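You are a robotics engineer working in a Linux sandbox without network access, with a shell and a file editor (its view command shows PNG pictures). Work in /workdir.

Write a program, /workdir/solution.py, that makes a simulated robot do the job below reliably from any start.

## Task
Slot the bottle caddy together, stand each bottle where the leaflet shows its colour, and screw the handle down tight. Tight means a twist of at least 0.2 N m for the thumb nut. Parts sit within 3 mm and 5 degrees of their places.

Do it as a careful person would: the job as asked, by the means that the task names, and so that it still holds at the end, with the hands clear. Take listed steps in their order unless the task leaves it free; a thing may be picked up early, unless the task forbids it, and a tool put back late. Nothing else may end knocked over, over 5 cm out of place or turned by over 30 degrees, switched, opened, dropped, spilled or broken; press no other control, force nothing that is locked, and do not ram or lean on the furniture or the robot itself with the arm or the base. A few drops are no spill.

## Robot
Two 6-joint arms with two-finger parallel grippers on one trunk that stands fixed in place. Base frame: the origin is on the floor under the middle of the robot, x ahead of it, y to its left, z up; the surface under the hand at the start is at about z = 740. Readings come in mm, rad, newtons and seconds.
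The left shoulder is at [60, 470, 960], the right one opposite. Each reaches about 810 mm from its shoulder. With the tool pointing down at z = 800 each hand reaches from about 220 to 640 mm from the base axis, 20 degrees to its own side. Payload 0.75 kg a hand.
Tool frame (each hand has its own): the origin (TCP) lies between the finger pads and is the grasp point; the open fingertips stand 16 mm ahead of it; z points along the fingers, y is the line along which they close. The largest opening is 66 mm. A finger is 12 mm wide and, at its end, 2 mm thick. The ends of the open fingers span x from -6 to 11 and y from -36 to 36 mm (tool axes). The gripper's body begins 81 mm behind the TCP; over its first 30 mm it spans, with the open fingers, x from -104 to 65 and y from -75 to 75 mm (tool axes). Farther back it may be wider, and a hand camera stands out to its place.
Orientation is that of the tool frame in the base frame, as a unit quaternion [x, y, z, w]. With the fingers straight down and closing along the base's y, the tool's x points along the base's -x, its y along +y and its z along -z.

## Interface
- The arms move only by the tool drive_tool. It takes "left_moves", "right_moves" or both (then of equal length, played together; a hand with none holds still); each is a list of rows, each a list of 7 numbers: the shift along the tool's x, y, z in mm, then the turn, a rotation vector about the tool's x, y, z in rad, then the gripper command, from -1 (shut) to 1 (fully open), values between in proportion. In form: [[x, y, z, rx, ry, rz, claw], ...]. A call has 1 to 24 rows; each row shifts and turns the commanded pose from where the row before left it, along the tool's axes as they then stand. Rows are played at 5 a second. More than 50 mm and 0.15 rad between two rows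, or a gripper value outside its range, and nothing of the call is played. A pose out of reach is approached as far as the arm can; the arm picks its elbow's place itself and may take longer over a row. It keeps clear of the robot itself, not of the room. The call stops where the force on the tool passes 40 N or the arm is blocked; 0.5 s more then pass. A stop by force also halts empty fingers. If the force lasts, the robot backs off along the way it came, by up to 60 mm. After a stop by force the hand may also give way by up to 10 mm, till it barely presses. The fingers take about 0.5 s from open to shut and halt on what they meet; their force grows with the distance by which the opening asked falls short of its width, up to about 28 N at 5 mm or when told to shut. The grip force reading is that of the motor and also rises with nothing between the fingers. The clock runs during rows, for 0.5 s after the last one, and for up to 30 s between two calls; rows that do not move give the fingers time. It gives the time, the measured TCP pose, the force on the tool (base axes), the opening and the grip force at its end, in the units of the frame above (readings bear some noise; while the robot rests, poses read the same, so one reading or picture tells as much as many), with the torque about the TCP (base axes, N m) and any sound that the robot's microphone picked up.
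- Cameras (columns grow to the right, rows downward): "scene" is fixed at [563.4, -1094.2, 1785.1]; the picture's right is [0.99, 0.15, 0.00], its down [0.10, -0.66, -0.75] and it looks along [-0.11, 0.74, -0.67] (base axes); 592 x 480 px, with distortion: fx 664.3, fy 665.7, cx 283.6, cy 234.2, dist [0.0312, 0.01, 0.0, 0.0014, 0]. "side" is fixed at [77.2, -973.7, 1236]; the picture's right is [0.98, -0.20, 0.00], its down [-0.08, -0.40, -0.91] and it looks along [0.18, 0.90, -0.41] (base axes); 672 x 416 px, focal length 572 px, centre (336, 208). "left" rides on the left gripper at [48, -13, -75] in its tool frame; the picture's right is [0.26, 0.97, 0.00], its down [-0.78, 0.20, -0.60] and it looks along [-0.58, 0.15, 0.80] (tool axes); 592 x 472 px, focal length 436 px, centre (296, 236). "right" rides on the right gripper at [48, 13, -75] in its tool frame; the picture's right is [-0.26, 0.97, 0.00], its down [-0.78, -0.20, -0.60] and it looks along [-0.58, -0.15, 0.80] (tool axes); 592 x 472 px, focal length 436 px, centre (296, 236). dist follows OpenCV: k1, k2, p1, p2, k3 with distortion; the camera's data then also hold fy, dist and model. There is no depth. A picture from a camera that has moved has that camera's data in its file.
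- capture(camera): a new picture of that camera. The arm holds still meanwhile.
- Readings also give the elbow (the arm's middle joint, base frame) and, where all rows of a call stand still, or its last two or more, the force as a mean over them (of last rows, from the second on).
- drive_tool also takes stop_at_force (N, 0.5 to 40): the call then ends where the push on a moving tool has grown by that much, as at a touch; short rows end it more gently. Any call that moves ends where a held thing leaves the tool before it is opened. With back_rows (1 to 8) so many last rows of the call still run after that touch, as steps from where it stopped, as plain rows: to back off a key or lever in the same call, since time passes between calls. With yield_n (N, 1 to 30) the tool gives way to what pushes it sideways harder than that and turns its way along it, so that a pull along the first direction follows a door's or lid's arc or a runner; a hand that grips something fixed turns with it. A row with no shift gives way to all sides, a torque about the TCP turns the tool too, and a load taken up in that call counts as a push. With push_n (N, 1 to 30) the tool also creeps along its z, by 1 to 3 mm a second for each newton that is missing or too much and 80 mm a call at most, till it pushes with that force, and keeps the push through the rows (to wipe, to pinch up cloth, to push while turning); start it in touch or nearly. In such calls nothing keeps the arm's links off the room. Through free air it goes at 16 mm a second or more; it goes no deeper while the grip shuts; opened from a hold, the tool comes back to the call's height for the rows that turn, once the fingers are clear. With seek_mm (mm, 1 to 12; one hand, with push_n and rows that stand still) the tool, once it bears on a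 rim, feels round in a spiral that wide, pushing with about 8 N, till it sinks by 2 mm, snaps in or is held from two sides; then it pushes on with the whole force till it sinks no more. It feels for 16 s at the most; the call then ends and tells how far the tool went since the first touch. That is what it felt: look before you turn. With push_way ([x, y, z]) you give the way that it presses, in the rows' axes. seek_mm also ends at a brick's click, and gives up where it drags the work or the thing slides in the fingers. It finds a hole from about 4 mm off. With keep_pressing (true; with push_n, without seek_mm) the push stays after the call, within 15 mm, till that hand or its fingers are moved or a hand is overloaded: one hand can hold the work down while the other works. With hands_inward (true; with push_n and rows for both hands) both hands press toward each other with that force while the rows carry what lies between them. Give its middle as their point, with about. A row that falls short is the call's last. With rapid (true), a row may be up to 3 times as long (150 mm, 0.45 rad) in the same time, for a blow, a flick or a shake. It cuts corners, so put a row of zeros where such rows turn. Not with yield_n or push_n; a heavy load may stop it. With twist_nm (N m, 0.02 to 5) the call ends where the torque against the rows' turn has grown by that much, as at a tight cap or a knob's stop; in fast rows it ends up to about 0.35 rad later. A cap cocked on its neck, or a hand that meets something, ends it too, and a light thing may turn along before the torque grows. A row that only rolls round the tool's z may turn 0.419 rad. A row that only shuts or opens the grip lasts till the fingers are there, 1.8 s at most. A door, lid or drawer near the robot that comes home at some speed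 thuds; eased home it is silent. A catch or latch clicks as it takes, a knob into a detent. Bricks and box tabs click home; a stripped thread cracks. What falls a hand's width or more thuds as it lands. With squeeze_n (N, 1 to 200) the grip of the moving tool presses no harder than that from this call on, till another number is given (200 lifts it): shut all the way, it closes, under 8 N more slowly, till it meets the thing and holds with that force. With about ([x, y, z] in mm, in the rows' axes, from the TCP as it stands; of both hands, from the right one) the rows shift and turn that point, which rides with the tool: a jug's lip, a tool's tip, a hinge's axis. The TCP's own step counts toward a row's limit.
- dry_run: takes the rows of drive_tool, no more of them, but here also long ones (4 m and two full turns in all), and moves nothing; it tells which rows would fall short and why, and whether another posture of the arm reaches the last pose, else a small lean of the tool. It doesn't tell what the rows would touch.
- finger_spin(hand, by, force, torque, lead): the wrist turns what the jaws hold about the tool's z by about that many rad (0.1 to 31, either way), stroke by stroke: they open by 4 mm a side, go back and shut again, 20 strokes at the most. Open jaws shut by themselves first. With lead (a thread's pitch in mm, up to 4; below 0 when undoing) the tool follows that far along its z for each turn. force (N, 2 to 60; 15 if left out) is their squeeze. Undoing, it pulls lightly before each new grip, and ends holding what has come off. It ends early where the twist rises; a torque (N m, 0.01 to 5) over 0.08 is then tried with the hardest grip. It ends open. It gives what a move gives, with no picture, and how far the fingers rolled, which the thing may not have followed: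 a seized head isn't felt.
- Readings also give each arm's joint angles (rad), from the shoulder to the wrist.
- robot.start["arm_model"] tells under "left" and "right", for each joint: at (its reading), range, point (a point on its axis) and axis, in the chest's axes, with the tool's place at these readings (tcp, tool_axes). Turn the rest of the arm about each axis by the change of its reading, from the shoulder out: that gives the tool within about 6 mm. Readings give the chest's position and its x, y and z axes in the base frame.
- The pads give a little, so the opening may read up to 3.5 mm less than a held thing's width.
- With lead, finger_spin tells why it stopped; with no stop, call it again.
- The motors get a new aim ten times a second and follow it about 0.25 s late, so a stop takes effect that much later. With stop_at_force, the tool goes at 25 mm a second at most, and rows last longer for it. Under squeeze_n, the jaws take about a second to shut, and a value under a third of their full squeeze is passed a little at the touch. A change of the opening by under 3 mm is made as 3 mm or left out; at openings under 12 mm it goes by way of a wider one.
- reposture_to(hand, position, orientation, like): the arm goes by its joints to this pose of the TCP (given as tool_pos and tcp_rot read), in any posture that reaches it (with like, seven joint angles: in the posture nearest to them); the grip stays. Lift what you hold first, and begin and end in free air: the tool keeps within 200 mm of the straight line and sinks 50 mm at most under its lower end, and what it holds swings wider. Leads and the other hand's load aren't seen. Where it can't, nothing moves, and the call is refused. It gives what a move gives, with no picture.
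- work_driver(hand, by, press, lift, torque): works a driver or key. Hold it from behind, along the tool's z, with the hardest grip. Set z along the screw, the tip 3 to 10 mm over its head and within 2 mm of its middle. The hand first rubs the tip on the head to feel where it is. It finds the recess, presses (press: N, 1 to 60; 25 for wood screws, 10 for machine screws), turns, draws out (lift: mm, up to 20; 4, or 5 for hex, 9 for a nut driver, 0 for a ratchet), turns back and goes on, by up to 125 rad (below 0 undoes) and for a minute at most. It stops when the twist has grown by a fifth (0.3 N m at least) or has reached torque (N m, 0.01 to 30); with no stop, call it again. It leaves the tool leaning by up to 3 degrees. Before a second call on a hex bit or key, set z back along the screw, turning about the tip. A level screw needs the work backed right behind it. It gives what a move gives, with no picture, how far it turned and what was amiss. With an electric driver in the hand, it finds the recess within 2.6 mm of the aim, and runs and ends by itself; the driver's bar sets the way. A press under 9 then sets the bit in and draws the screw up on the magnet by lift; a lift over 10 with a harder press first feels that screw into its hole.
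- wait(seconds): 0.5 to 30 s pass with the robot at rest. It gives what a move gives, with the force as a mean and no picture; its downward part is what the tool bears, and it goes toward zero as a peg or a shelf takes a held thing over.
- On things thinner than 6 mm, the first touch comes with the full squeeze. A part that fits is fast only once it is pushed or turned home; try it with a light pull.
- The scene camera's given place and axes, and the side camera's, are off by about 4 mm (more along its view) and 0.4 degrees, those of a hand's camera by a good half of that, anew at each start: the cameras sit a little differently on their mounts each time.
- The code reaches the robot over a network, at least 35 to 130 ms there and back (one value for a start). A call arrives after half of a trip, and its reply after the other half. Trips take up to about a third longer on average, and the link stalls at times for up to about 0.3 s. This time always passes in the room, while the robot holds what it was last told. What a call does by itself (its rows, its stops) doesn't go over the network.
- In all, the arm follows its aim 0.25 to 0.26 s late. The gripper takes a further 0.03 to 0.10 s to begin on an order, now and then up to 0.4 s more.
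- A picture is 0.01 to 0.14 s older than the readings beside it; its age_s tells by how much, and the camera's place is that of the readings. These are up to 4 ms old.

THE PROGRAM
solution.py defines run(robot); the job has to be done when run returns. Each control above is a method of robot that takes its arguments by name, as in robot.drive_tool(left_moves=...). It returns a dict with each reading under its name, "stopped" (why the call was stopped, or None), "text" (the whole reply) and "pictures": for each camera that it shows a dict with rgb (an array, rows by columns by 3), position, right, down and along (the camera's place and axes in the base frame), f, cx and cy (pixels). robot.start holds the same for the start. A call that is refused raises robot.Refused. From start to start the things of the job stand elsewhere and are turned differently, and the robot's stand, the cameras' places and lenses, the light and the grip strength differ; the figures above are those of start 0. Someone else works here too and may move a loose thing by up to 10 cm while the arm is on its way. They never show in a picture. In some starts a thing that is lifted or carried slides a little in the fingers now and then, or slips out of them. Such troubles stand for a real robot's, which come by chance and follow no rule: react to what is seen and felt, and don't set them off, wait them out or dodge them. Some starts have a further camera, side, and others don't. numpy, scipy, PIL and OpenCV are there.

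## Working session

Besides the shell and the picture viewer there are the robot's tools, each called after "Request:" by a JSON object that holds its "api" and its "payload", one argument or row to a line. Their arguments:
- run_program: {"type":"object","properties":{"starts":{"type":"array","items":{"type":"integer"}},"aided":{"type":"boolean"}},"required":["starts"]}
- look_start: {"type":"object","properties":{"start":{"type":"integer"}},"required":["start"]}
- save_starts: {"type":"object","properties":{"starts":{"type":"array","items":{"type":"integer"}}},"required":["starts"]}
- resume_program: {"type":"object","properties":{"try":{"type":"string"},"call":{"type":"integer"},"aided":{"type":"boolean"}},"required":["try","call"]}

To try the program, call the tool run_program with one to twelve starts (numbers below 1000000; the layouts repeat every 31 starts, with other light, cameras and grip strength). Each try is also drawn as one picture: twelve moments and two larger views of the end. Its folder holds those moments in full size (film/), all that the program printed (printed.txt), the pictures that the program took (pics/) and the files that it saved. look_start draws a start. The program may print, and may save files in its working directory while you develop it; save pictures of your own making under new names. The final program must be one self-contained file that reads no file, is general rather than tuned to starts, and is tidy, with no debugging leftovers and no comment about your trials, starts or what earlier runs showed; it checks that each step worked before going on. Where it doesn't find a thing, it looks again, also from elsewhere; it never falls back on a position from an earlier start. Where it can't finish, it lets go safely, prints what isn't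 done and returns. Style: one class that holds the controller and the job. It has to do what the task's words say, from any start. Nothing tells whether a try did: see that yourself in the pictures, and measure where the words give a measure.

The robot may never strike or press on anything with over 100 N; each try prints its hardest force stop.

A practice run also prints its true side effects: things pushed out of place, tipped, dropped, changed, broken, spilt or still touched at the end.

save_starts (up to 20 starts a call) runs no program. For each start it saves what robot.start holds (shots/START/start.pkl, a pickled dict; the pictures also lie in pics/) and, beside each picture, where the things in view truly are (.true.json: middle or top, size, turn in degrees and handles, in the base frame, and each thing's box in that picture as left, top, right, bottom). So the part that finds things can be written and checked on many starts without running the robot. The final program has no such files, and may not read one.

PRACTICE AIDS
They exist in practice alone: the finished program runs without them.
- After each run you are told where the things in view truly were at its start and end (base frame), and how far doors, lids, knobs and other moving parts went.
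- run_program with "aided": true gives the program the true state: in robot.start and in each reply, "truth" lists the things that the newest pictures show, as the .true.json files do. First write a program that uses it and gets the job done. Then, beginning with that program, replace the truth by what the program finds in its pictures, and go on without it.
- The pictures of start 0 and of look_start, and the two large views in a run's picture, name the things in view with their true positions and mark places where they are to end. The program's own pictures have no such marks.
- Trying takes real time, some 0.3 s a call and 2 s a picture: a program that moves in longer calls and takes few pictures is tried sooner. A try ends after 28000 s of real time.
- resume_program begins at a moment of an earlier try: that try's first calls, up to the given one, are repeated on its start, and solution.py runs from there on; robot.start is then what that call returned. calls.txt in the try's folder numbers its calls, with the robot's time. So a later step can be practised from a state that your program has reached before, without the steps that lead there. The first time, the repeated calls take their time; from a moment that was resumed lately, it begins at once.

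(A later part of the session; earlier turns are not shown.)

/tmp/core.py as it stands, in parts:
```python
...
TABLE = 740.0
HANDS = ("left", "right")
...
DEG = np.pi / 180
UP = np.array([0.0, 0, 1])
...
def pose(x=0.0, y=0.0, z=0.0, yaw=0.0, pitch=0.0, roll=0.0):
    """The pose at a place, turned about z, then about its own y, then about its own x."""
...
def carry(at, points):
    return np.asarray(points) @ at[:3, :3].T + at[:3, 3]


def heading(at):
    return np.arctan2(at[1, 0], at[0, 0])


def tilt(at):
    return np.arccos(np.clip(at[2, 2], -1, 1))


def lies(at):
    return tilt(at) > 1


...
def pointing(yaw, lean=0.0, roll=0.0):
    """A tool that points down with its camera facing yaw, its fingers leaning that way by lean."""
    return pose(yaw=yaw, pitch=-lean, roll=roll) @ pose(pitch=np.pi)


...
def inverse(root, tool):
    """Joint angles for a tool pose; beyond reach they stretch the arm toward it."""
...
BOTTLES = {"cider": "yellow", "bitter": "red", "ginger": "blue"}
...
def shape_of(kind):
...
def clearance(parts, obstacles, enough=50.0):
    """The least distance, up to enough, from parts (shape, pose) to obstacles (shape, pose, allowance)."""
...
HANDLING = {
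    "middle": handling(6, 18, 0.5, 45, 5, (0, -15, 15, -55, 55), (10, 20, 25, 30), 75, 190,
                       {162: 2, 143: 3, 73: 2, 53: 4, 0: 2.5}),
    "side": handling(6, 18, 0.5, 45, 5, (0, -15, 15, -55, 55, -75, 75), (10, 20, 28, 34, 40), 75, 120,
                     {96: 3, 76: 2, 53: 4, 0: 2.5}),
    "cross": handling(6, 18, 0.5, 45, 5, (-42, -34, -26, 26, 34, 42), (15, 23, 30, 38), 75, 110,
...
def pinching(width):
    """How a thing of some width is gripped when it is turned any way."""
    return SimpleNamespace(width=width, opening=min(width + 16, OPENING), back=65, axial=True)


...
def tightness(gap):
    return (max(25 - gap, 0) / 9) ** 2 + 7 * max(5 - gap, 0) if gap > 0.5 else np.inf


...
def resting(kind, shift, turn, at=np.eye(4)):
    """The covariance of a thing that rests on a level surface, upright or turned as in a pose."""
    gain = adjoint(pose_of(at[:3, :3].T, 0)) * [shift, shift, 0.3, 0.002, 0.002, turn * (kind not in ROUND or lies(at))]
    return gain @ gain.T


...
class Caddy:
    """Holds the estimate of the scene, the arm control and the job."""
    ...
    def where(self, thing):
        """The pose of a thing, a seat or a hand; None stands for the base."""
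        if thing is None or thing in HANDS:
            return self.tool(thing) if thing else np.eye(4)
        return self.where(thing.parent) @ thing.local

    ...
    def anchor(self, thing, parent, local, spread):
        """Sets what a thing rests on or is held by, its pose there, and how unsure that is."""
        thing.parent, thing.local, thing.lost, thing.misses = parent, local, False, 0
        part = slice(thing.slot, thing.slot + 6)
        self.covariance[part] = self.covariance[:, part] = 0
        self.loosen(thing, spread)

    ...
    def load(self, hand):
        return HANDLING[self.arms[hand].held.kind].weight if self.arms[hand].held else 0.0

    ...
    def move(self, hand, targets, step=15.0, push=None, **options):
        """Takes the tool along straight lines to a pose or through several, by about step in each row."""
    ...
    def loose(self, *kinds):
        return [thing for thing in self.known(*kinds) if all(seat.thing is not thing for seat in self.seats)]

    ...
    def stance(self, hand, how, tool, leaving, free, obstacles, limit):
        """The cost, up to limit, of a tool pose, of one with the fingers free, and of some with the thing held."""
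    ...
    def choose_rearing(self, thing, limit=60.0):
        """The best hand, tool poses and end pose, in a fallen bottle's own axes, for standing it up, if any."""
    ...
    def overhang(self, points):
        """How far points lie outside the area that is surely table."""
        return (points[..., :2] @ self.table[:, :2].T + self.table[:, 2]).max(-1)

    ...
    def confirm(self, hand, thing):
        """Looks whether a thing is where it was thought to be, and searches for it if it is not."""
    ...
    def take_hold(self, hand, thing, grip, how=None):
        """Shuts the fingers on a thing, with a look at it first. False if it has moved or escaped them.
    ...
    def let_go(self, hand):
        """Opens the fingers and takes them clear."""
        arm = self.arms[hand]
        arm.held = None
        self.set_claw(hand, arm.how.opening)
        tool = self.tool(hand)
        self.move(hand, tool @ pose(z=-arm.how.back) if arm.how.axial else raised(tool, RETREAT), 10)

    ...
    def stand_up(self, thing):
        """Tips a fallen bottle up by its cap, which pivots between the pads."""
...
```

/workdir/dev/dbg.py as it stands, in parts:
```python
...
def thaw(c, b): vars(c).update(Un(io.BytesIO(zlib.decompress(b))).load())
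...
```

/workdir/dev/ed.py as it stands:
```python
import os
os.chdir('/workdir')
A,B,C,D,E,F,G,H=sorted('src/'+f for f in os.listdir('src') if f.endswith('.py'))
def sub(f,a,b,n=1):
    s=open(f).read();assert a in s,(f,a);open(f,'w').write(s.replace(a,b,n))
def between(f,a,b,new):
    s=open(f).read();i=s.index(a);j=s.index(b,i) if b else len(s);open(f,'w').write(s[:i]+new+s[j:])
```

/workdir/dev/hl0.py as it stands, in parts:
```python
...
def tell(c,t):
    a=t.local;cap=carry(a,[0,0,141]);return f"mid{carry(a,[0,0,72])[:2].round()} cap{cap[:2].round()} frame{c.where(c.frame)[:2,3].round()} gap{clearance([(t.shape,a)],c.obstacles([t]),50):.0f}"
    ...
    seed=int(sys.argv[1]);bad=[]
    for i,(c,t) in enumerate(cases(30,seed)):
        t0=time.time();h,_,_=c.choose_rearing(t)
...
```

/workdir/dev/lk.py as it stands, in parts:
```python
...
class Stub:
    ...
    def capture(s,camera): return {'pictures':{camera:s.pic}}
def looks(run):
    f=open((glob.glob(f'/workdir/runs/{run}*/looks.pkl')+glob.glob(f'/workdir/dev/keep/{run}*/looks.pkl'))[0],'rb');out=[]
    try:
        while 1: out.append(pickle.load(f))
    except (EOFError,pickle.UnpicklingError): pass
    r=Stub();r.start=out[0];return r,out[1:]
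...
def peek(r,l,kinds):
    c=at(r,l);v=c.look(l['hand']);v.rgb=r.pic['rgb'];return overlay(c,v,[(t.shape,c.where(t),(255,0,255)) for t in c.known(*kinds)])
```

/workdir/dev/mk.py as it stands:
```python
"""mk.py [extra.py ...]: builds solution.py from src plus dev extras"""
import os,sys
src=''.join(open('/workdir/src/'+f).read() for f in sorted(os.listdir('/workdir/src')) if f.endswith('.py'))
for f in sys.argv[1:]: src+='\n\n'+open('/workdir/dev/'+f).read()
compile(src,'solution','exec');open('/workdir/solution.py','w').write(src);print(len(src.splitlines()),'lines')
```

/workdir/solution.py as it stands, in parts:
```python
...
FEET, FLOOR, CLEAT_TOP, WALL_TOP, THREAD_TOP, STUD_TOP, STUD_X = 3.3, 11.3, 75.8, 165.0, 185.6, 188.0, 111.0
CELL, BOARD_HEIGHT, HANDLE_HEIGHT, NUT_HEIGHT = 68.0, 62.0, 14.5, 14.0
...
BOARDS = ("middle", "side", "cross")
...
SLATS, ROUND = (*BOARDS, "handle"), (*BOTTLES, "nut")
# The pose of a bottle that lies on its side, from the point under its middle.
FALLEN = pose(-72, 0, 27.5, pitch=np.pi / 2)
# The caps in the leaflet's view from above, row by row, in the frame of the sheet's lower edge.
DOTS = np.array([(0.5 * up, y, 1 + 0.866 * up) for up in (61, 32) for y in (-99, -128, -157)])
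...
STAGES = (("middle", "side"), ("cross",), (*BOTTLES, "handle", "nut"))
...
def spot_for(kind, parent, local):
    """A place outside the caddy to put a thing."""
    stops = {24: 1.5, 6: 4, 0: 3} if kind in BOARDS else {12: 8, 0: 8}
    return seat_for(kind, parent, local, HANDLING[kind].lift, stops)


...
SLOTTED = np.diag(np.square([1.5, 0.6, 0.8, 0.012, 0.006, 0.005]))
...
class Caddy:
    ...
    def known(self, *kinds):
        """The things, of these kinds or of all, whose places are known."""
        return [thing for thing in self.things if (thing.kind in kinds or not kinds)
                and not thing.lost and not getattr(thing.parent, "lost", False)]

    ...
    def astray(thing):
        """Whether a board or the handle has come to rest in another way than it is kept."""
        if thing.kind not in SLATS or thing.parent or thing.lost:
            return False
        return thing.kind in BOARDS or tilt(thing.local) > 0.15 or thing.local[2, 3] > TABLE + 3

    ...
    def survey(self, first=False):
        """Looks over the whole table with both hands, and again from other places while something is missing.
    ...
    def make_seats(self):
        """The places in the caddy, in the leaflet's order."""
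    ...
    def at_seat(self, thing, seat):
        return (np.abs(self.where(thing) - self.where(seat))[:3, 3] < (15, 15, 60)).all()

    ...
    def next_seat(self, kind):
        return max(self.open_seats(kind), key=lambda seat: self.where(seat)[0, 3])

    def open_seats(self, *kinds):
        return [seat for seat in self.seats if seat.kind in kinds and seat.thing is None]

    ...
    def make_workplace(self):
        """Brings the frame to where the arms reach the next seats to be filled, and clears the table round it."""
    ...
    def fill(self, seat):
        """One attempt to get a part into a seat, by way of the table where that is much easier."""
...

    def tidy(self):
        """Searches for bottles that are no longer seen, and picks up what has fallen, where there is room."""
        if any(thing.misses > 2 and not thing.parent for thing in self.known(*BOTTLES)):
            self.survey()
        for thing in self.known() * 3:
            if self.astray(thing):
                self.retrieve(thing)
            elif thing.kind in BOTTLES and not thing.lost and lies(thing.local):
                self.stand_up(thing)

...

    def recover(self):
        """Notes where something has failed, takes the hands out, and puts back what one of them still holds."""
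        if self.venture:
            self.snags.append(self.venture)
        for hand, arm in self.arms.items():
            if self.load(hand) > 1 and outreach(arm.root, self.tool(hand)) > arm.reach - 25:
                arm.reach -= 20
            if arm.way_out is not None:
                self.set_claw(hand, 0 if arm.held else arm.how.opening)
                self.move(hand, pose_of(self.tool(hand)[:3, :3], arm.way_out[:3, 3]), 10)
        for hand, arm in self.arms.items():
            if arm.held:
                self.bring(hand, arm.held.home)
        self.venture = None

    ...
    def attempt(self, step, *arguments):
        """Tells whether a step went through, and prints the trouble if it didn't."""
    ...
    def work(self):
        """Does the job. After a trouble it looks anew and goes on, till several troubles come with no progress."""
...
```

```bash
cd /workdir && sed -i 's/cases(30,seed)/cases(150,seed)/; s/of 30/of 150/' dev/hl0.py && (timeout 560 dev/py hl0.py 0 > /tmp/h0.txt 2>&1 &  timeout 560 dev/py hl0.py 1 > /tmp/h1.txt 2>&1; wait); cat /tmp/h0.txt /tmp/h1.txt
```

```text
0 22 mid[ 618. -181.] cap[ 578. -125.] frame[485.  70.] gap42 2s
0 36 mid[245. 501.] cap[192. 546.] frame[320. -32.] gap11 1s
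0 55 mid[ 455. -261.] cap[ 423. -322.] frame[348. -41.] gap7 1s
0 61 mid[529. -12.] cap[564.  47.] frame[445. 146.] gap3 1s
0 65 mid[ 609. -194.] cap[ 661. -149.] frame[355. -76.] gap16 1s
0 67 mid[ 333. -157.] cap[333. -88.] frame[391.  39.] gap6 2s
0 68 mid[ 436. -175.] cap[ 491. -134.] frame[338. -20.] gap9 2s
0 75 mid[378. -44.] cap[427.   4.] frame[485.  69.] gap1 2s
0 84 mid[ 688. -226.] cap[ 753. -202.] frame[338. -20.] gap50 1s
0 86 mid[ 416. -248.] cap[ 452. -189.] frame[343. -66.] gap8 2s
0 92 mid[ 533. -216.] cap[ 513. -149.] frame[421. -39.] gap1 2s
0 93 mid[488. -85.] cap[ 427. -117.] frame[338. -20.] gap5 2s
0 101 mid[218.  12.] cap[175.  66.] frame[391.  39.] gap-7 2s
0 102 mid[472. -90.] cap[453. -24.] frame[356. -76.] gap6 2s
0 108 mid[434. -34.] cap[503. -36.] frame[491. 244.] gap11 1s
0 112 mid[475. -65.] cap[ 508. -126.] frame[445. 146.] gap9 1s
0 125 mid[ 527. -105.] cap[553. -41.] frame[368. -16.] gap2 1s
0 126 mid[ 573. -224.] cap[ 546. -288.] frame[422. -39.] gap12 1s
0 129 mid[ 568. -242.] cap[ 636. -236.] frame[370. -40.] gap8 1s
0 147 mid[ 569. -173.] cap[ 586. -106.] frame[422. -40.] gap11 1s
20 of 150
1 24 mid[645. 149.] cap[692.  98.] frame[474. 137.] gap32 1s
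1 25 mid[ 536. -204.] cap[ 572. -145.] frame[422. -39.] gap23 2s
1 26 mid[ 629. -192.] cap[ 580. -144.] frame[347. -35.] gap23 2s
1 44 mid[579.  20.] cap[523.  60.] frame[442. 124.] gap4 1s
1 51 mid[ 322. -295.] cap[ 351. -358.] frame[356. -76.] gap6 2s
1 55 mid[ 241. -277.] cap[ 189. -322.] frame[319. -32.] gap8 1s
1 58 mid[ 651. -382.] cap[ 625. -318.] frame[367. -15.] gap15 1s
1 59 mid[585. -44.] cap[518. -27.] frame[339. -20.] gap50 2s
1 65 mid[ 382. -247.] cap[ 323. -212.] frame[368. -49.] gap11 2s
1 71 mid[ 263. -247.] cap[ 199. -273.] frame[338. -20.] gap21 1s
1 88 mid[374.  43.] cap[442.  52.] frame[541. 117.] gap1 2s
1 98 mid[247. 118.] cap[215. 179.] frame[391.  39.] gap7 1s
1 103 mid[411. 205.] cap[473. 175.] frame[391.  39.] gap1 2s
1 105 mid[ 615. -118.] cap[ 639. -183.] frame[356. -76.] gap50 1s
1 108 mid[ 555. -172.] cap[ 489. -152.] frame[372. -68.] gap24 2s
1 110 mid[ 459. -109.] cap[ 455. -178.] frame[338. -20.] gap12 2s
1 112 mid[ 532. -332.] cap[ 582. -379.] frame[307. -58.] gap4 1s
1 120 mid[ 513. -413.] cap[ 579. -433.] frame[343. -66.] gap1 2s
1 121 mid[ 444. -184.] cap[ 389. -226.] frame[339. -59.] gap7 1s
1 131 mid[ 259. -236.] cap[ 194. -259.] frame[307. -57.] gap13 1s
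1 137 mid[ 519. -211.] cap[ 451. -197.] frame[372. -68.] gap1 1s
1 139 mid[463. -46.] cap[450.  22.] frame[338. -20.] gap8 2s
1 140 mid[ 433. -257.] cap[ 364. -254.] frame[350. -72.] gap11 2s
1 146 mid[ 667. -204.] cap[ 681. -271.] frame[320. -64.] gap27 1s
24 of 150
```

```bash
cd /workdir && grep -n "^def resting" -A14 src/*.py; cat > /tmp/e.py <<'E'
from ed import *
between(D,'def rearing(at, slide):','def awkwardness',
'''def neck_heading(at):
    return np.arctan2(at[1, 2], at[0, 2])


def rearing(at, slide):
    """The poses of a fallen bottle as it is drawn along by slide, its neck raised, and tipped up over its heel."""
    heel = pose(*at[:2, 3], TABLE - 1, neck_heading(at))
    stages = [(0, 90), (0, 80), *((slide, angle) for angle in range(75, -1, -15))]
    poses = np.array([heel @ pose(shift, pitch=angle * DEG) @ pose(-28) for shift, angle in stages])
    return poses @ pose(yaw=heading(inv(poses[0]) @ at))


def hauls(at):
    """The poses of a fallen bottle as it is drawn over the table in various ways, the shortest first."""
    middle, ways = pose(*carry(at, 55 * UP)), product((40, 80, 130), (0, -30, 30, -70, 70), np.arange(0, 360, 30) * DEG)
    for length, turn, way in sorted(ways, key=lambda way: way[0] + abs(way[1])):
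        steps = np.linspace(0, (length * np.cos(way), length * np.sin(way), 0, turn * DEG), 7)
        yield middle @ [pose(*step) for step in steps] @ inv(middle) @ at


def body_grips(at):
    """Grips across the body of a fallen bottle, in its own axes, each after its cost."""
    for shift, lean, roll, yaw in product((0, -18, 18, -36), (0, -25, 25, -50, 50), (0, -15, 15, -28, 28), (0, np.pi)):
        axis = pose(*carry(at, (55 + shift) * UP), neck_heading(at) + yaw, roll=roll * DEG)
        yield (shift / 15) ** 2 + (lean / 25) ** 2 + (roll / 12) ** 2, inv(at) @ axis @ pointing(0, lean * DEG) @ pose(-3, 0, -6)


''')
between(G,'    def choose_rearing(','    def choose_stray_grip',
'''    def choose_rearing(self, thing, at, limit):
        """The best plan, with poses in its own axes, for standing up a bottle that lies at a pose, or None."""
        how, obstacles, best = HANDLING[thing.kind], self.obstacles([thing]), None
        walls = [(shape_of("table"), np.eye(4), -4), *obstacles]
        for slide in (0, 30, 60, 100):
            poses = rearing(at, slide)
            room = clearance([(thing.shape, place) for place in poses[2:]], obstacles, 25)
            base = slide / 20 + min(tightness(room), 30) + max(self.overhang(poses[-1, :3, 3]) + 30, 0) / 2
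            for hand, spin, first, last in product(HANDS, range(0, 360, 15), (-120, -90, -60, 60, 90, 120),
                                                   (0, -25, 25)):
                leans = np.interp(range(len(poses)), (2, len(poses) - 1), (first, last)) * DEG
                tools = poses @ [pose(z=how.pinch) @ pointing(spin * DEG, lean) @ pose(-2) for lean in leans]
                rolled = np.ptp([inverse(self.arms[hand].root, tool)[5] for tool in tools[::3]])
                cost = base + 20 * tools[0, 2, 1] ** 2 + 2 * rolled ** 2
                for tool, leaving in ((tools[0], []), (tools[-1], list(tools[2:-1]))):
                    if cost < limit:
                        free = tool @ pose(z=-how.back)
                        cost += self.stance(hand, how, tool, leaving, free, walls, limit - cost)
                if cost < limit:
                    best, limit = SimpleNamespace(hand=hand, how=how, tools=inv(at) @ tools, end=inv(at) @ poses[-1]), cost
        return best

    def choose_haul(self, thing, at, limit=50.0):
        """A plan for drawing a bottle that lies at a pose by its body to where it can be stood up, or None."""
        how, obstacles = pinching(2 * thing.shape.high[0]), self.obstacles([thing])
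        walls = [(shape_of("table"), np.eye(4), -4), *obstacles]

        def effort(hand, tool, spent):
            return spent + self.stance(hand, how, tool, [], tool @ pose(z=-how.back), walls, limit - spent)
        holds = [(effort(hand, at @ grip, cost), hand, grip) for (cost, grip), hand in product(body_grips(at), HANDS)]
        holds = sorted((hold for hold in holds if hold[0] < limit), key=lambda hold: hold[0])[:20]
        gap = clearance([(thing.shape, at)], obstacles, 8)
        for poses in hauls(at):
            if (self.overhang(poses[-1] @ [0, 0, 55, 1]) < -40
                    and clearance([(thing.shape, place) for place in poses], obstacles, 8) > gap - 1):
                for cost, hand, grip in holds:
                    if (all(effort(hand, tool, cost / 2) < limit for tool in poses[2::2] @ grip)
                            and np.ptp([inverse(self.arms[hand].root, tool)[5] for tool in poses @ grip]) < 2):
                        if self.choose_rearing(thing, poses[-1], 20):
                            return SimpleNamespace(hand=hand, how=how, tools=inv(at) @ poses @ grip, end=inv(at) @ poses[-1])
                        break
        return None

''')
between(H,'    def stand_up(','    def hand_over',
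'''    def stand_up(self, thing):
        """Tips a fallen bottle up by its cap, which pivots between the pads, or draws it to where that can be done."""
        at = self.where(thing)
        plan = self.choose_rearing(thing, at, 30) or self.choose_haul(thing, at) or self.choose_rearing(thing, at, 60)
        if plan and self.take_hold(plan.hand, thing, plan.tools[0], plan.how):
            at = self.where(thing)
            self.move(plan.hand, at @ plan.tools[1:], 10, np.zeros(3))
            at = at @ plan.end if lies(at @ plan.end) else pose(*(at @ plan.end)[:2, 3], TABLE)
            self.anchor(thing, None, at, resting(thing.kind, 10, 0.15, at))
            self.let_go(plan.hand)
            self.confirm(plan.hand, thing)

''')
E
dev/py /tmp/e.py; cat > dev/hl1.py <<'E'
from hl0 import *
seed=int(sys.argv[1])
for i,(st,state,k) in enumerate(pickle.load(open(f'/workdir/dev/hl_bad{seed}.pkl','rb'))):
    r=Stub();r.start=st;c=Caddy(r);thaw(c,state);t=c.things[k];t0=time.time()
    p=c.choose_haul(t,t.local);note=''
    if not p:
        for o in c.loose(*BOTTLES):
            if o is not t: o.lost=True
        p=c.choose_rearing(t,t.local,30) or c.choose_haul(t,t.local) or c.choose_rearing(t,t.local,60);note='after others'
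    print(i,tell(c,t),note,p and (p.hand,round(p.how.width),((t.local@p.tools[-1])-(t.local@p.tools[0]))[:2,3].round(),round(tilt(t.local@p.tools[0])/DEG)),f'{time.time()-t0:.0f}s',flush=True)
E
(timeout 560 dev/py hl1.py 0 > /tmp/h0.txt 2>&1 &  timeout 560 dev/py hl1.py 1 > /tmp/h1.txt 2>&1; wait); cat /tmp/h0.txt /tmp/h1.txt
```

```text
src/d_filter.py:273:def resting(kind, shift, turn, at=np.eye(4)):
src/d_filter.py-274-    """The covariance of a thing that rests on a level surface, upright or turned as in a pose."""
src/d_filter.py-275-    gain = adjoint(pose_of(at[:3, :3].T, 0)) * [shift, shift, 0.3, 0.002, 0.002, turn * (kind not in ROUND or lies(at))]
src/d_filter.py-276-    return gain @ gain.T
src/d_filter.py-277-
src/d_filter.py-278-
src/d_filter.py-279-def glass_noise(eye, points):
src/d_filter.py-280-    """The covariance by which a bottle's vague outline may mislead: in distance, and in tilt unless its foot shows."""
src/d_filter.py-281-    cap = pose(z=HANDLING["cider"].pinch)
src/d_filter.py-282-    swing = 0.01 if (points[:, 2] < 10).sum() > 8 else 0.15
src/d_filter.py-283-    gain = np.c_[swing * adjoint(cap)[:, 3:5], np.r_[0.007 * (eye - cap[:3, 3]), 0, 0, 0]]
src/d_filter.py-284-    return gain @ gain.T
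src/d_filter.py-285-
src/d_filter.py-286-
src/d_filter.py-287-class Caddy:
0 mid[ 618. -181.] cap[ 578. -125.] frame[485.  70.] gap42  ('right', 56, array([-40.,   0.]), 165) 8s
1 mid[245. 501.] cap[192. 546.] frame[320. -32.] gap11  ('left', 56, array([40.,  0.]), 155) 1s
2 mid[ 455. -261.] cap[ 423. -322.] frame[348. -41.] gap7  ('right', 56, array([40.,  0.]), 180) 1s
3 mid[529. -12.] cap[564.  47.] frame[445. 146.] gap3  ('right', 56, array([ 29., -54.]), 155) 11s
4 mid[ 609. -194.] cap[ 661. -149.] frame[355. -76.] gap16  ('right', 56, array([-35.,  20.]), 155) 3s
5 mid[ 333. -157.] cap[333. -88.] frame[391.  39.] gap6  ('right', 56, array([-35., -20.]), 165) 3s
6 mid[ 436. -175.] cap[ 491. -134.] frame[338. -20.] gap9  ('right', 56, array([-69., -40.]), 151) 4s
7 mid[378. -44.] cap[427.   4.] frame[485.  69.] gap1  ('right', 56, array([41., -1.]), 180) 3s
8 mid[ 688. -226.] cap[ 753. -202.] frame[338. -20.] gap50  ('right', 56, array([-41.,  -0.]), 151) 21s
9 mid[ 416. -248.] cap[ 452. -189.] frame[343. -66.] gap8  ('right', 56, array([40.,  0.]), 180) 1s
10 mid[ 533. -216.] cap[ 513. -149.] frame[421. -39.] gap1 after others ('right', 56, array([40.,  0.]), 180) 3s
11 mid[488. -85.] cap[ 427. -117.] frame[338. -20.] gap5  ('right', 56, array([32., -9.]), 180) 4s
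12 mid[218.  12.] cap[175.  66.] frame[391.  39.] gap-7  ('right', 56, array([40.,  0.]), 155) 7s
13 mid[472. -90.] cap[453. -24.] frame[356. -76.] gap6 after others ('right', 56, array([40.,  0.]), 128) 3s
14 mid[434. -34.] cap[503. -36.] frame[491. 244.] gap11  ('right', 56, array([-20.,  35.]), 155) 1s
15 mid[475. -65.] cap[ 508. -126.] frame[445. 146.] gap19 after others ('right', 29, array([-52.,  96.]), 150) 5s
16 mid[ 527. -105.] cap[553. -41.] frame[368. -16.] gap2  ('right', 56, array([-20., -35.]), 155) 2s
17 mid[ 573. -224.] cap[ 546. -288.] frame[422. -39.] gap39 after others ('right', 29, array([ 55., 127.]), 180) 3s
18 mid[ 568. -242.] cap[ 636. -236.] frame[370. -40.] gap8  ('right', 56, array([-35., -20.]), 155) 2s
19 mid[ 569. -173.] cap[ 586. -106.] frame[422. -40.] gap11  ('right', 56, array([-20., -35.]), 155) 3s
0 mid[645. 149.] cap[692.  98.] frame[474. 137.] gap32  ('left', 56, array([-20.,  35.]), 155) 6s
1 mid[ 536. -204.] cap[ 572. -145.] frame[422. -39.] gap23  ('right', 56, array([35., 20.]), 180) 1s
2 mid[ 629. -192.] cap[ 580. -144.] frame[347. -35.] gap23  ('right', 56, array([-40.,   0.]), 151) 5s
3 mid[579.  20.] cap[523.  60.] frame[442. 124.] gap4 after others None 3s
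4 mid[ 322. -295.] cap[ 351. -358.] frame[356. -76.] gap6  ('right', 56, array([40.,  0.]), 165) 1s
5 mid[ 241. -277.] cap[ 189. -322.] frame[319. -32.] gap8  ('right', 56, array([40.,  0.]), 180) 1s
6 mid[ 651. -382.] cap[ 625. -318.] frame[367. -15.] gap15  ('right', 56, array([-71.,  30.]), 165) 11s
7 mid[585. -44.] cap[518. -27.] frame[339. -20.] gap50  ('right', 56, array([-40., -69.]), 151) 41s
8 mid[ 382. -247.] cap[ 323. -212.] frame[368. -49.] gap11  ('right', 56, array([-40.,   0.]), 180) 1s
9 mid[ 263. -247.] cap[ 199. -273.] frame[338. -20.] gap21  ('right', 56, array([41., 11.]), 165) 3s
10 mid[374.  43.] cap[442.  52.] frame[541. 117.] gap1  ('left', 56, array([-20., -35.]), 180) 1s
11 mid[247. 118.] cap[215. 179.] frame[391.  39.] gap7  ('right', 56, array([ -3., -81.]), 155) 9s
12 mid[411. 205.] cap[473. 175.] frame[391.  39.] gap1 after others None 8s
13 mid[ 615. -118.] cap[ 639. -183.] frame[356. -76.] gap50  ('right', 56, array([-36.,  21.]), 152) 21s
14 mid[ 555. -172.] cap[ 489. -152.] frame[372. -68.] gap24  ('right', 56, array([40., -0.]), 155) 1s
15 mid[ 459. -109.] cap[ 455. -178.] frame[338. -20.] gap13 after others ('right', 29, array([ 10., 139.]), 150) 5s
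16 mid[ 532. -332.] cap[ 582. -379.] frame[307. -58.] gap4  ('right', 56, array([35., 20.]), 180) 2s
17 mid[ 513. -413.] cap[ 579. -433.] frame[343. -66.] gap1  ('right', 56, array([ 18., -36.]), 165) 6s
18 mid[ 444. -184.] cap[ 389. -226.] frame[339. -59.] gap7  ('right', 56, array([34., 22.]), 165) 4s
19 mid[ 259. -236.] cap[ 194. -259.] frame[307. -57.] gap13 after others ('right', 56, array([40.,  0.]), 165) 2s
20 mid[ 519. -211.] cap[ 451. -197.] frame[372. -68.] gap1  ('right', 56, array([-20., -35.]), 180) 3s
21 mid[463. -46.] cap[450.  22.] frame[338. -20.] gap8  ('right', 56, array([35., 20.]), 128) 3s
22 mid[ 433. -257.] cap[ 364. -254.] frame[350. -72.] gap11  ('right', 56, array([64., 59.]), 152) 4s
23 mid[ 667. -204.] cap[ 681. -271.] frame[320. -64.] gap27  ('right', 56, array([-32., -33.]), 143) 5s
```

```bash
cd /workdir && cat > /tmp/e.py <<'E'
from ed import *
between(D,'def hauls(at):','def awkwardness',
'''def hauls(at):
    """The poses of a fallen bottle as it is drawn over the table in various ways, the shortest first."""
    middle, ways = pose(*carry(at, BELLY)), product((40, 80, 130), (0, -30, 30, -70, 70), np.arange(0, 360, 30) * DEG)
    for length, turn, way in sorted(ways, key=lambda way: way[0] + abs(way[1])):
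        steps = np.linspace(0, (length * np.cos(way), length * np.sin(way), 0, turn * DEG), 7)
        yield middle @ [pose(*step) for step in steps] @ inv(middle) @ at


def body_grips(at):
    """Grips across the body of a fallen bottle, in its own axes, each after its cost."""
    for shift, lean, roll, yaw in product((0, -18, 18, -36), (0, -25, 25, -50, 50), (0, -15, 15, -28, 28), (0, np.pi)):
        axis = pose(*carry(at, BELLY + shift * UP), neck_heading(at) + yaw, roll=roll * DEG)
        tool = axis @ pointing(0, lean * DEG) @ pose(-3, 0, -6)
        yield (shift / 15) ** 2 + (lean / 25) ** 2 + (roll / 12) ** 2, inv(at) @ tool


''')
sub(B,'''# The pose of a bottle that lies on its side, from the point under its middle.
FALLEN = pose(-72, 0, 27.5, pitch=np.pi / 2)
''','''# The pose of a bottle that lies on its side, from the point under its middle, and a bottle's centre of weight.
FALLEN, BELLY = pose(-72, 0, 27.5, pitch=np.pi / 2), 55 * UP
''')
sub(G,'''        """The best plan, with poses in its own axes, for standing up a bottle that lies at a pose, or None."""''',
'''        """The best hand, tool poses and end pose for standing up a bottle that lies at a pose, or None."""''')
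sub(G,'''SimpleNamespace(hand=hand, how=how, tools=inv(at) @ tools, end=inv(at) @ poses[-1]), cost''','''SimpleNamespace(hand=hand, how=how, tools=tools, end=poses[-1]), cost''')
between(G,'    def choose_haul(','    def choose_stray_grip',
'''    def choose_haul(self, thing, at, limit=50.0):
        """The hand, tool poses and end pose for drawing a fallen bottle to where it can be stood up, or None."""
        how, obstacles = pinching(2 * thing.shape.high[0]), self.obstacles([thing])
        walls, gap = [(shape_of("table"), np.eye(4), -4), *obstacles], clearance([(thing.shape, at)], obstacles, 8)

        def effort(hand, tool, spent):
            return spent + self.stance(hand, how, tool, [], tool @ pose(z=-how.back), walls, limit - spent)
        holds = [(effort(hand, at @ grip, cost), hand, grip) for (cost, grip), hand in product(body_grips(at), HANDS)]
        holds = sorted((hold for hold in holds if hold[0] < limit), key=lambda hold: hold[0])[:20]
        for poses in hauls(at):
            room = clearance([(thing.shape, place) for place in poses], obstacles, 8)
            for cost, hand, grip in holds if room > gap - 1 and self.overhang(carry(poses[-1], BELLY)) < -40 else ():
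                rolled = np.ptp([inverse(self.arms[hand].root, tool)[5] for tool in poses @ grip])
                if rolled < 2 and all(effort(hand, tool, cost / 2) < limit for tool in poses[2::2] @ grip):
                    if self.choose_rearing(thing, poses[-1], 20):
                        return SimpleNamespace(hand=hand, how=how, tools=poses @ grip, end=poses[-1])
                    break
        return None

''')
between(H,'    def stand_up(','    def hand_over',
'''    def stand_up(self, thing):
        """Tips a fallen bottle up by its cap, which pivots between the pads, or draws it to where that can be done."""
        at = self.where(thing)
        plan = self.choose_rearing(thing, at, 30) or self.choose_haul(thing, at) or self.choose_rearing(thing, at, 60)
        if plan and self.take_hold(plan.hand, thing, inv(at) @ plan.tools[0], plan.how):
            shift = self.where(thing) @ inv(at)
            self.move(plan.hand, shift @ plan.tools[1:], 10, np.zeros(3))
            end = shift @ plan.end if lies(plan.end) else pose(*(shift @ plan.end)[:2, 3], TABLE)
            self.anchor(thing, None, end, resting(thing.kind, 10, 0.15, end))
            self.let_go(plan.hand)
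            self.confirm(plan.hand, thing)

''')
between(H,'    def tidy(self):','    def recover',
'''    def fallen(self, thing):
        return lies(thing.local) and not thing.lost if thing.kind in BOTTLES else self.astray(thing)

    def tidy(self):
        """Searches for bottles that are no longer seen, and picks up what has fallen, where there is room."""
        if any(thing.misses > 2 and not thing.parent for thing in self.known(*BOTTLES)):
            self.survey()
        for thing in filter(self.fallen, self.known() * 4):
            (self.stand_up if thing.kind in BOTTLES else self.retrieve)(thing)

    def due(self, kinds):
        """The next of some kinds in the leaflet's order. A board or bottle that can't be got at waits for its like."""
        kinds = list(filter(self.open_seats, kinds))
        ready = [kind for kind in kinds if kind in (*BOARDS, *BOTTLES) and not all(map(self.fallen, self.loose(kind)))]
        return (ready or kinds)[0]

    def assemble(self):
        """Fills the open seats stage by stage."""
        self.tidy()
        for kinds in STAGES:
            settled = any(thing.parent for thing in self.known(*BOTTLES)) or any(map(self.astray, self.known(*BOARDS)))
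            if self.open_seats(*kinds) and not settled:
                self.make_workplace()
                self.tidy()
            tried = []
            while self.open_seats(*kinds):
                kind = self.due(kinds)
                if tried.count(kind) == 8:
                    raise RuntimeError(f"the {kind} is not in its place")
                tried.append(kind)
                self.fill(self.next_seat(kind))
                self.tidy()

''')
E
dev/py /tmp/e.py; cat > dev/m_351.py <<'E'
def MAIN(c):
    F=pose(358,-44,740,-100*DEG);c.anchor(c.frame,None,F,resting('frame',3,.02));c.anchor(c.stand,None,pose(488,282,740,-116*DEG),resting('stand',8,.05))
    for t,l in zip([t for t in c.things if t.kind in BOARDS],[pose(0,-CELL,FLOOR),pose(0,CELL,FLOOR),pose(z=FLOOR),pose(-CELL/2,0,FLOOR,np.pi/2),pose(CELL/2,0,FLOOR,np.pi/2)]): c.anchor(t,c.frame,l,SLOTTED)
    for k,xy in (('bitter',(380,-116)),('cider',(325,-38)),('cider',(393,-50))):
        t=[t for t in c.things if t.kind==k and t.lost][0];c.anchor(t,c.frame,pose(*carry(inv(F),[*xy,740+FLOOR])),resting(k,1,0))
    c.seats=[spot_for('nut',None,np.eye(4))]
    [t for t in c.things if t.kind=='bitter' and t.lost][0].fell_at=np.array([290,-280,800.])
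    c.survey();c.seats=c.make_seats()
    for seat in c.seats:
        for t in c.loose(seat.kind):
            if t.parent is c.frame and c.at_seat(t,seat): seat.thing=t
    print([s.kind for s in c.open_seats(*HANDLING)],[t.kind for t in c.things if t.lost]);c.site=F
    c.attempt(c.assemble);c.work()
run0=run
def run(robot):
    robot.start['pictures']={h:robot.capture(camera=h)['pictures'][h] for h in HANDS};run0(robot)
E
python dev/mk.py; awk 'length>120' solution.py; python dev/mk.py dbg.py m_351.py
```

```text
2561 lines
2677 lines
```

Request:
{"api": "resume_program", "payload": {
  "try": "052_start351",
  "call": 632
}}

```text
start 351: the program ran to its end; ended at 2089 s after 559 calls; force stops 0; side effects: none; picture: runs/053_start351/film.png
truly, at the start (base frame, mm): caddy frame middle [544.0, -16.0, 834.0], turned -166.0 degrees; side board middle [420.0, 315.0, 779.0], turned -116.0 degrees; side board middle [454.0, 298.0, 779.0], turned -116.0 degrees; middle board middle [488.0, 282.0, 779.0], turned -116.0 degrees; cross board middle [523.0, 265.0, 779.0], turned -116.0 degrees; cross board middle [557.0, 248.0, 779.0], turned -116.0 degrees; bitter stubby bottle middle [606.0, -218.0, 812.0], turned 76.0 degrees; bitter stubby bottle middle [304.0, -318.0, 812.0], turned 34.0 degrees; cider stubby bottle middle [308.0, -421.0, 812.0], turned 54.0 degrees; cider stubby bottle middle [564.0, -321.0, 812.0], turned -147.0 degrees; ginger stubby bottle middle [351.0, 96.0, 812.0], turned -43.0 degrees; ginger stubby bottle middle [340.0, -209.0, 812.0], turned -133.0 degrees; handle bar middle [715.0, 300.0, 747.0], turned 88.0 degrees; thumb nut middle [489.0, -181.0, 747.0], turned 78.0 degrees; thumb nut middle [412.0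, -155.0, 747.0], turned 175.0 degrees; board stand middle [488.0, 282.0, 751.0], turned -116.0 degrees
truly, at the end (base frame, mm): caddy frame middle [358.0, -45.0, 834.0], turned -100.0 degrees; side board middle [291.0, -33.0, 783.0], turned 80.0 degrees; side board middle [425.0, -57.0, 783.0], turned 80.0 degrees; middle board middle [358.0, -45.0, 783.0], turned 80.0 degrees; cross board middle [364.0, -11.0, 783.0], turned -10.0 degrees; cross board middle [352.0, -79.0, 783.0], turned 170.0 degrees; bitter stubby bottle middle [379.0, -117.0, 824.0], turned 97.0 degrees; bitter stubby bottle middle [336.0, 28.0, 824.0], turned -76.0 degrees; cider stubby bottle middle [324.0, -38.0, 824.0], turned 58.0 degrees; cider stubby bottle middle [392.0, -51.0, 824.0], turned -113.0 degrees; ginger stubby bottle middle [402.0, 16.0, 824.0], turned -72.0 degrees; ginger stubby bottle middle [312.0, -106.0, 824.0], turned 169.0 degrees; handle bar middle [358.0, -45.0, 912.0], turned 80.0 degrees; thumb nut middle [338.0, -154.0, 927.0], turned 61.0 degrees; thumb nut middle [377.0, 64.0, 927.0], turned 128.0 degrees
['bitter', 'ginger', 'ginger', 'handle', 'nut', 'nut'] []
Trouble: the handle slipped out of the left hand
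The caddy is assembled, filled and screwed tight.
bottles -0.0,0.6  -0.5,-0.2  -0.7,-1.0  -0.2,-0.5  0.5,-0.6  0.7,-0.6 twists [0.32, 0.31, 0.3, 0.36]
calls 557 looks 179 cpu 135
```

```bash
cd /workdir && grep -n "STAND_UP" runs/053_start351/log.txt; awk '/STAND_UP/{f=1} f{print; n++} /FILL/{if(f) exit}' runs/053_start351/log.txt | cut -c1-190 | head -50; cat > /tmp/v.py <<'E'
from lk import *
import re
r,L=looks('053_start351');txt=open('/workdir/runs/053_start351/log.txt').read()
i=txt.index('STAND_UP');ns=[int(n) for n in re.findall(r'look#(\d+)',txt[i:])][:6]
ims=[cv2.resize(peek(r,L[n],['bitter']),None,fx=.7,fy=.7) for n in ns]
cv2.imwrite('/workdir/view/a.png',np.vstack([np.hstack(ims[:3]),np.hstack(ims[3:])]))
E
dev/py /tmp/v.py
```

```text
38:[44] STAND_UP bitter[ 251.2 -284.3  767.8]
50:[53] STAND_UP bitter[ 242.  -320.2  767.8]
61:[61] STAND_UP bitter[ 260.5 -352.9  767.8]
72:[69] STAND_UP bitter[ 239.3 -389.9  767.8]
[44] STAND_UP bitter[ 251.2 -284.3  767.8]
[44] TAKE_HOLD right bitter[ 251.2 -284.3  767.8]  
[45]     drive_ l 8  t1244 [ 244.8  455.  1099.9] F [ 1.7 -0.7  1.2] Mz 0.01 g 0.1 w 65.8  
[46]     drive_ r 12  t1247 [ 261.9 -261.8  836.6] F [ 0.2 -0.5  1.6] Mz 0.03 g 0.0 w 66.1  
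[47]   look#20 r bit78/60 | moved ['bit[ 0.  -0.4  3.6 -0.8  0.   0. ]']
[48]     drive_ r 10  t1250 [ 245.2 -262.9  774.3] F [0.1 0.6 0.6] Mz -0.04 g 0.0 w 66.1  
[49]     drive_ r 2  t1251 [ 245.  -263.1  773.7] F [1.  0.4 0.9] Mz 0.04 g 26.0 w 56.3  
[49] take_hold -> True
[50]     drive_ r 19  t1255 [ 243.3 -303.1  773.4] F [0.7 3.7 0.2] Mz 0.14 g 25.6 w 56.3  
[51]     drive_ r 2  t1256 [ 245.1 -304.4  773.5] F [ 0.6 -0.1 -0.6] Mz -0.01 g 0.1 w 66.1  
[52]     drive_ r 10  t1259 [ 262.8 -305.5  835.1] F [ 0.  -1.1 -3. ] Mz -0.02 g 0.0 w 66.1  
[53]   look#21 r bit77/60 | moved []
[53] STAND_UP bitter[ 242.  -320.2  767.8]
[53] TAKE_HOLD right bitter[ 242.  -320.2  767.8]  
[54]     drive_ r 3  t1266 [ 264.5 -269.5  836.1] F [-1.6 -1.6 -0.9] Mz 0.01 g 0.0 w 66.1  
[55]   look#22 r bit71/79 | moved []
[56]     drive_ r 10  t1269 [ 246.1 -269.   774. ] F [0.6 1.4 1.4] Mz 0.05 g 0.1 w 66.1  
[57]     drive_ r 2  t1270 [ 245.6 -269.   773.9] F [ 0.2 -0.5  4.3] Mz 0.02 g 26.3 w 56.3  
[57] take_hold -> True
[58]     drive_ r 7  t1272 [ 263.7 -301.7  774.1] F [ 3.1  3.2 -1.3] Mz 0.0 g 26.1 w 56.3  
[59]     drive_ r 2  t1273 [ 264.7 -304.2  774.5] F [ 0.6  0.6 -1.8] Mz -0.02 g 0.1 w 66.1  
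[60]     drive_ r 10  t1276 [ 282.6 -305.   836.3] F [ 0.5  0.  -2. ] Mz -0.01 g 0.1 w 66.1  
[61]   look#23 r bit78/76 | moved ['bit[-0.1  1.6  1.8 -1.6  0.   0. ]']
[61] STAND_UP bitter[ 260.5 -352.9  767.8]
[61] TAKE_HOLD right bitter[ 260.5 -352.9  767.8]  
[62]     drive_ r 7  t1287 [ 272.8 -332.8  828.2] F [ 2.1  0.7 -1. ] Mz 0.06 g 0.0 w 66.1  
[63]   look#24 r bit73/52 | moved []
[64]     drive_ r 10  t1290 [ 257.2 -302.8  770.7] F [0.6 0.3 1.1] Mz 0.03 g 0.0 w 66.1  
[65]     drive_ r 2  t1291 [ 256.7 -302.6  770.4] F [0.6 1.  2.2] Mz 0.08 g 26.1 w 56.3  
[65] take_hold -> True
[66]     drive_ r 8  t1293 [ 236.4 -339.8  771.6] F [ 2.2  1.3 -6.9] Mz 0.01 g 26.2 w 56.3  
[67]     drive_ r 2  t1294 [ 236.6 -339.8  771.8] F [ 0.6  0.7 -1.5] Mz 0.0 g 0.1 w 66.1  
[68]     drive_ r 10  t1297 [ 250.8 -369.   828.2] F [ 0.   0.9 -2.6] Mz -0.05 g 0.0 w 66.1  
[69]   look#25 r bit74/38 | moved ['bit[ 0.1  0.9 -2.4  0.2  0.1  0. ]']
[69] STAND_UP bitter[ 239.3 -389.9  767.8]
[69] TAKE_HOLD right bitter[ 239.3 -389.9  767.8]  
[70]     drive_ r 2  t1300 [ 251.1 -368.9  828.7] F [ 0.8  0.  -1.6] Mz 0.01 g 0.0 w 47.9  
[71]     drive_ r 6  t1302 [ 261.4 -282.7  806.7] F [-1.6 -1.   1.1] Mz 0.05 g 0.0 w 47.9  
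[72]   look#26 r bit62/90 | moved []
[73]     drive_ r 9  t1304 [ 237.6 -255.4  763.6] F [0.2 0.3 1.1] Mz 0.04 g 0.0 w 47.9  
[74]     drive_ r 2  t1305 [ 237.4 -255.4  763.2] F [ 0.4 -0.1  3.9] Mz 0.02 g 26.2 w 26.9  
[74] take_hold -> True
[75]     drive_ r 24  t1311 [ 236.1 -347.6  872.1] F [1.7 3.6 0.6] Mz -0.08 g 26.1 w 26.9  
[76]     drive_ r 12  t1314 [ 236.5 -423.3  883.1] F [-0.8 -0.6 14.4] Mz -0.07 g 26.1 w 26.9  
[77]     drive_ r 2  t1315 [ 235.2 -425.2  881. ] F [ 0.9 -0.7  0.7] Mz -0.01 g 0.0 w 47.9  
[78]     drive_ r 7  t1317 [ 234.8 -426.   915.7] F [-0.2 -1.2 -2.6] Mz -0.01 g 0.1 w 47.9  
[79]   look#27 r bit70/67 | moved ['bit[ 2.1 -2.8 -0.3 -0.  -0.  -0. ]']
[79] FILL bitter[339.8  27.1 751.1]
```

View /workdir/view/a.png

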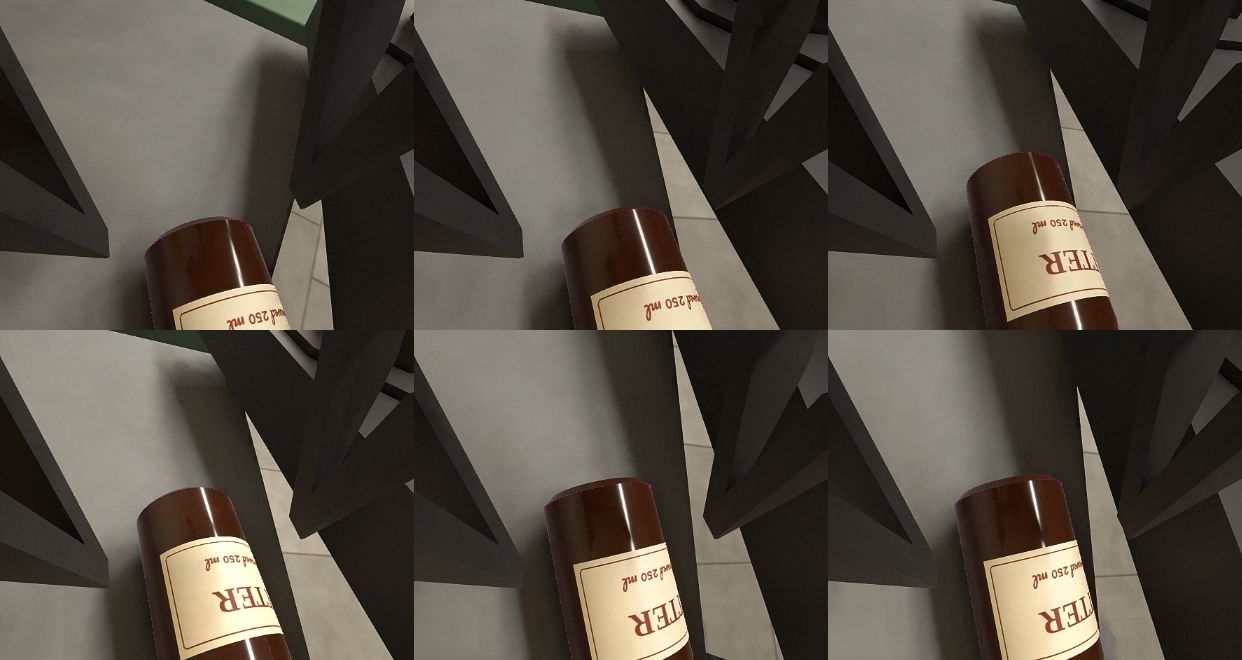

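```bash
cd /workdir && cat > /tmp/e.py <<'E'
from ed import *
sub(D,'''    """The poses of a fallen bottle as it is drawn over the table in various ways, the shortest first."""''',
'''    """The costs and poses of various ways to draw a fallen bottle over the table, the shortest first."""''')
sub(D,'''        yield middle @ [pose(*step)''','''        yield (length + abs(turn)) / 15, middle @ [pose(*step)''')
sub(G,'''SimpleNamespace(hand=hand, how=how, tools=tools, end=poses[-1]), cost''','''SimpleNamespace(hand=hand, how=how, tools=tools, end=poses[-1], cost=cost), cost''')
between(G,'        for poses in hauls(at):','    def choose_stray_grip',
'''        best, least = None, 35
        for toll, poses in hauls(at):
            room = clearance([(thing.shape, place) for place in poses], obstacles, 8)
            if toll > least - 5 or room < gap - 1 or self.overhang(carry(poses[-1], BELLY)) > -40:
                continue
            for cost, hand, grip in holds:
                rolled = np.ptp([inverse(self.arms[hand].root, tool)[5] for tool in poses @ grip])
                if rolled < 2 and all(effort(hand, tool, cost / 2) < limit for tool in poses[2::2] @ grip):
                    sequel = self.choose_rearing(thing, poses[-1], min(least - toll, 25))
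                    if sequel:
                        best = SimpleNamespace(hand=hand, how=how, tools=poses @ grip, end=poses[-1])
                        least = toll + sequel.cost
                    break
        return best

''')
E
dev/py /tmp/e.py; cat > /tmp/v.py <<'E'
from hl0 import *
r,L=looks('053_start351')
for n in (20,22,24,26):
    c=at(r,L[n]);t=[t for t in c.known('bitter') if lies(t.local)][0];t0=time.time()
    p=c.choose_rearing(t,t.local,60);print(n,tell(c,t),'overhang',c.overhang(carry(t.local,BELLY)).round(),p and p.cost)
    p=c.choose_haul(t,t.local);print('  haul',p and (p.end[:2,3],neck_heading(p.end)/DEG,c.choose_rearing(t,p.end,60).cost,c.overhang(carry(p.end,BELLY))),time.time()-t0)
print(c.table)
E
(timeout 560 dev/py /tmp/v.py > /tmp/h0.txt 2>&1 &  timeout 560 dev/py hl1.py 1 > /tmp/h1.txt 2>&1; wait); cat /tmp/h0.txt; cut -d' ' -f1,5- /tmp/h1.txt | sed 's/.*gap//'
```

```text
20 mid[ 220. -219.] cap[ 190. -157.] frame[362. -46.] gap7 overhang -24.0 None
  haul (array([ 316.15, -396.91]), 115.4962846273635, 4.06145007532168, -114.123769512455) 21.181383848190308
22 mid[ 246. -248.] cap[ 249. -179.] frame[361. -46.] gap29 overhang -48.0 36.8628156677877
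  haul (array([ 339.14, -354.26]), 116.96459622042504, 4.608006806423622, -125.03208352013053) 29.71319603919983
24 mid[ 264. -281.] cap[ 266. -212.] frame[362. -46.] gap50 overhang -73.0 40.096748440710336
  haul (array([ 260.49, -392.92]), 87.5960220972496, 6.197729966790535, -83.0725970458422) 13.852954626083374
26 mid[ 243. -318.] cap[ 246. -249.] frame[362. -46.] gap42 overhang -62.0 10.117294002753448
  haul (array([ 259.28, -424.56]), 87.31395099994242, 4.112329699780691, -89.82104195844653) 12.034377574920654
[[  -0.97    0.24  253.68]
 [  -0.24   -0.97 -548.01]
 [   0.97   -0.24 -955.74]
 [   0.24    0.97 -698.34]]
32  ('left', 56, array([29., 26.]), 107) 32s
23  ('right', 56, array([ 29., -18.]), 103) 20s
23  ('right', 56, array([9., 9.]), 118) 27s
4 after others None 3s
6  ('right', 56, array([-1., -0.]), 90) 9s
8  ('right', 56, array([-13.,  15.]), 90) 7s
15  ('right', 56, array([-28., -11.]), 104) 25s
50  ('right', 56, array([13., 51.]), 118) 68s
11  ('right', 56, array([1., 1.]), 90) 9s
21  ('right', 56, array([  4., -10.]), 96) 5s
1  ('left', 56, array([  4., -34.]), 115) 11s
7  ('right', 56, array([72., 37.]), 79) 11s
1 after others None 8s
50  ('right', 56, array([-37., -14.]), 116) 76s
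24  ('right', 56, array([10., 33.]), 114) 30s
13 after others ('right', 29, array([ 130., -122.]), 92) 5s
4  ('right', 56, array([24., 25.]), 90) 4s
1  ('right', 56, array([-10., -34.]), 94) 7s
7  ('right', 56, array([ 24., -32.]), 81) 9s
13 after others ('right', 56, array([-11.,  33.]), 85) 4s
1  ('right', 56, array([ 7., 34.]), 90) 4s
8  ('right', 56, array([34.,  7.]), 72) 14s
11  ('right', 56, array([ -3., -59.]), 89) 4s
27  ('right', 56, array([-32.,  -7.]), 109) 15s
```

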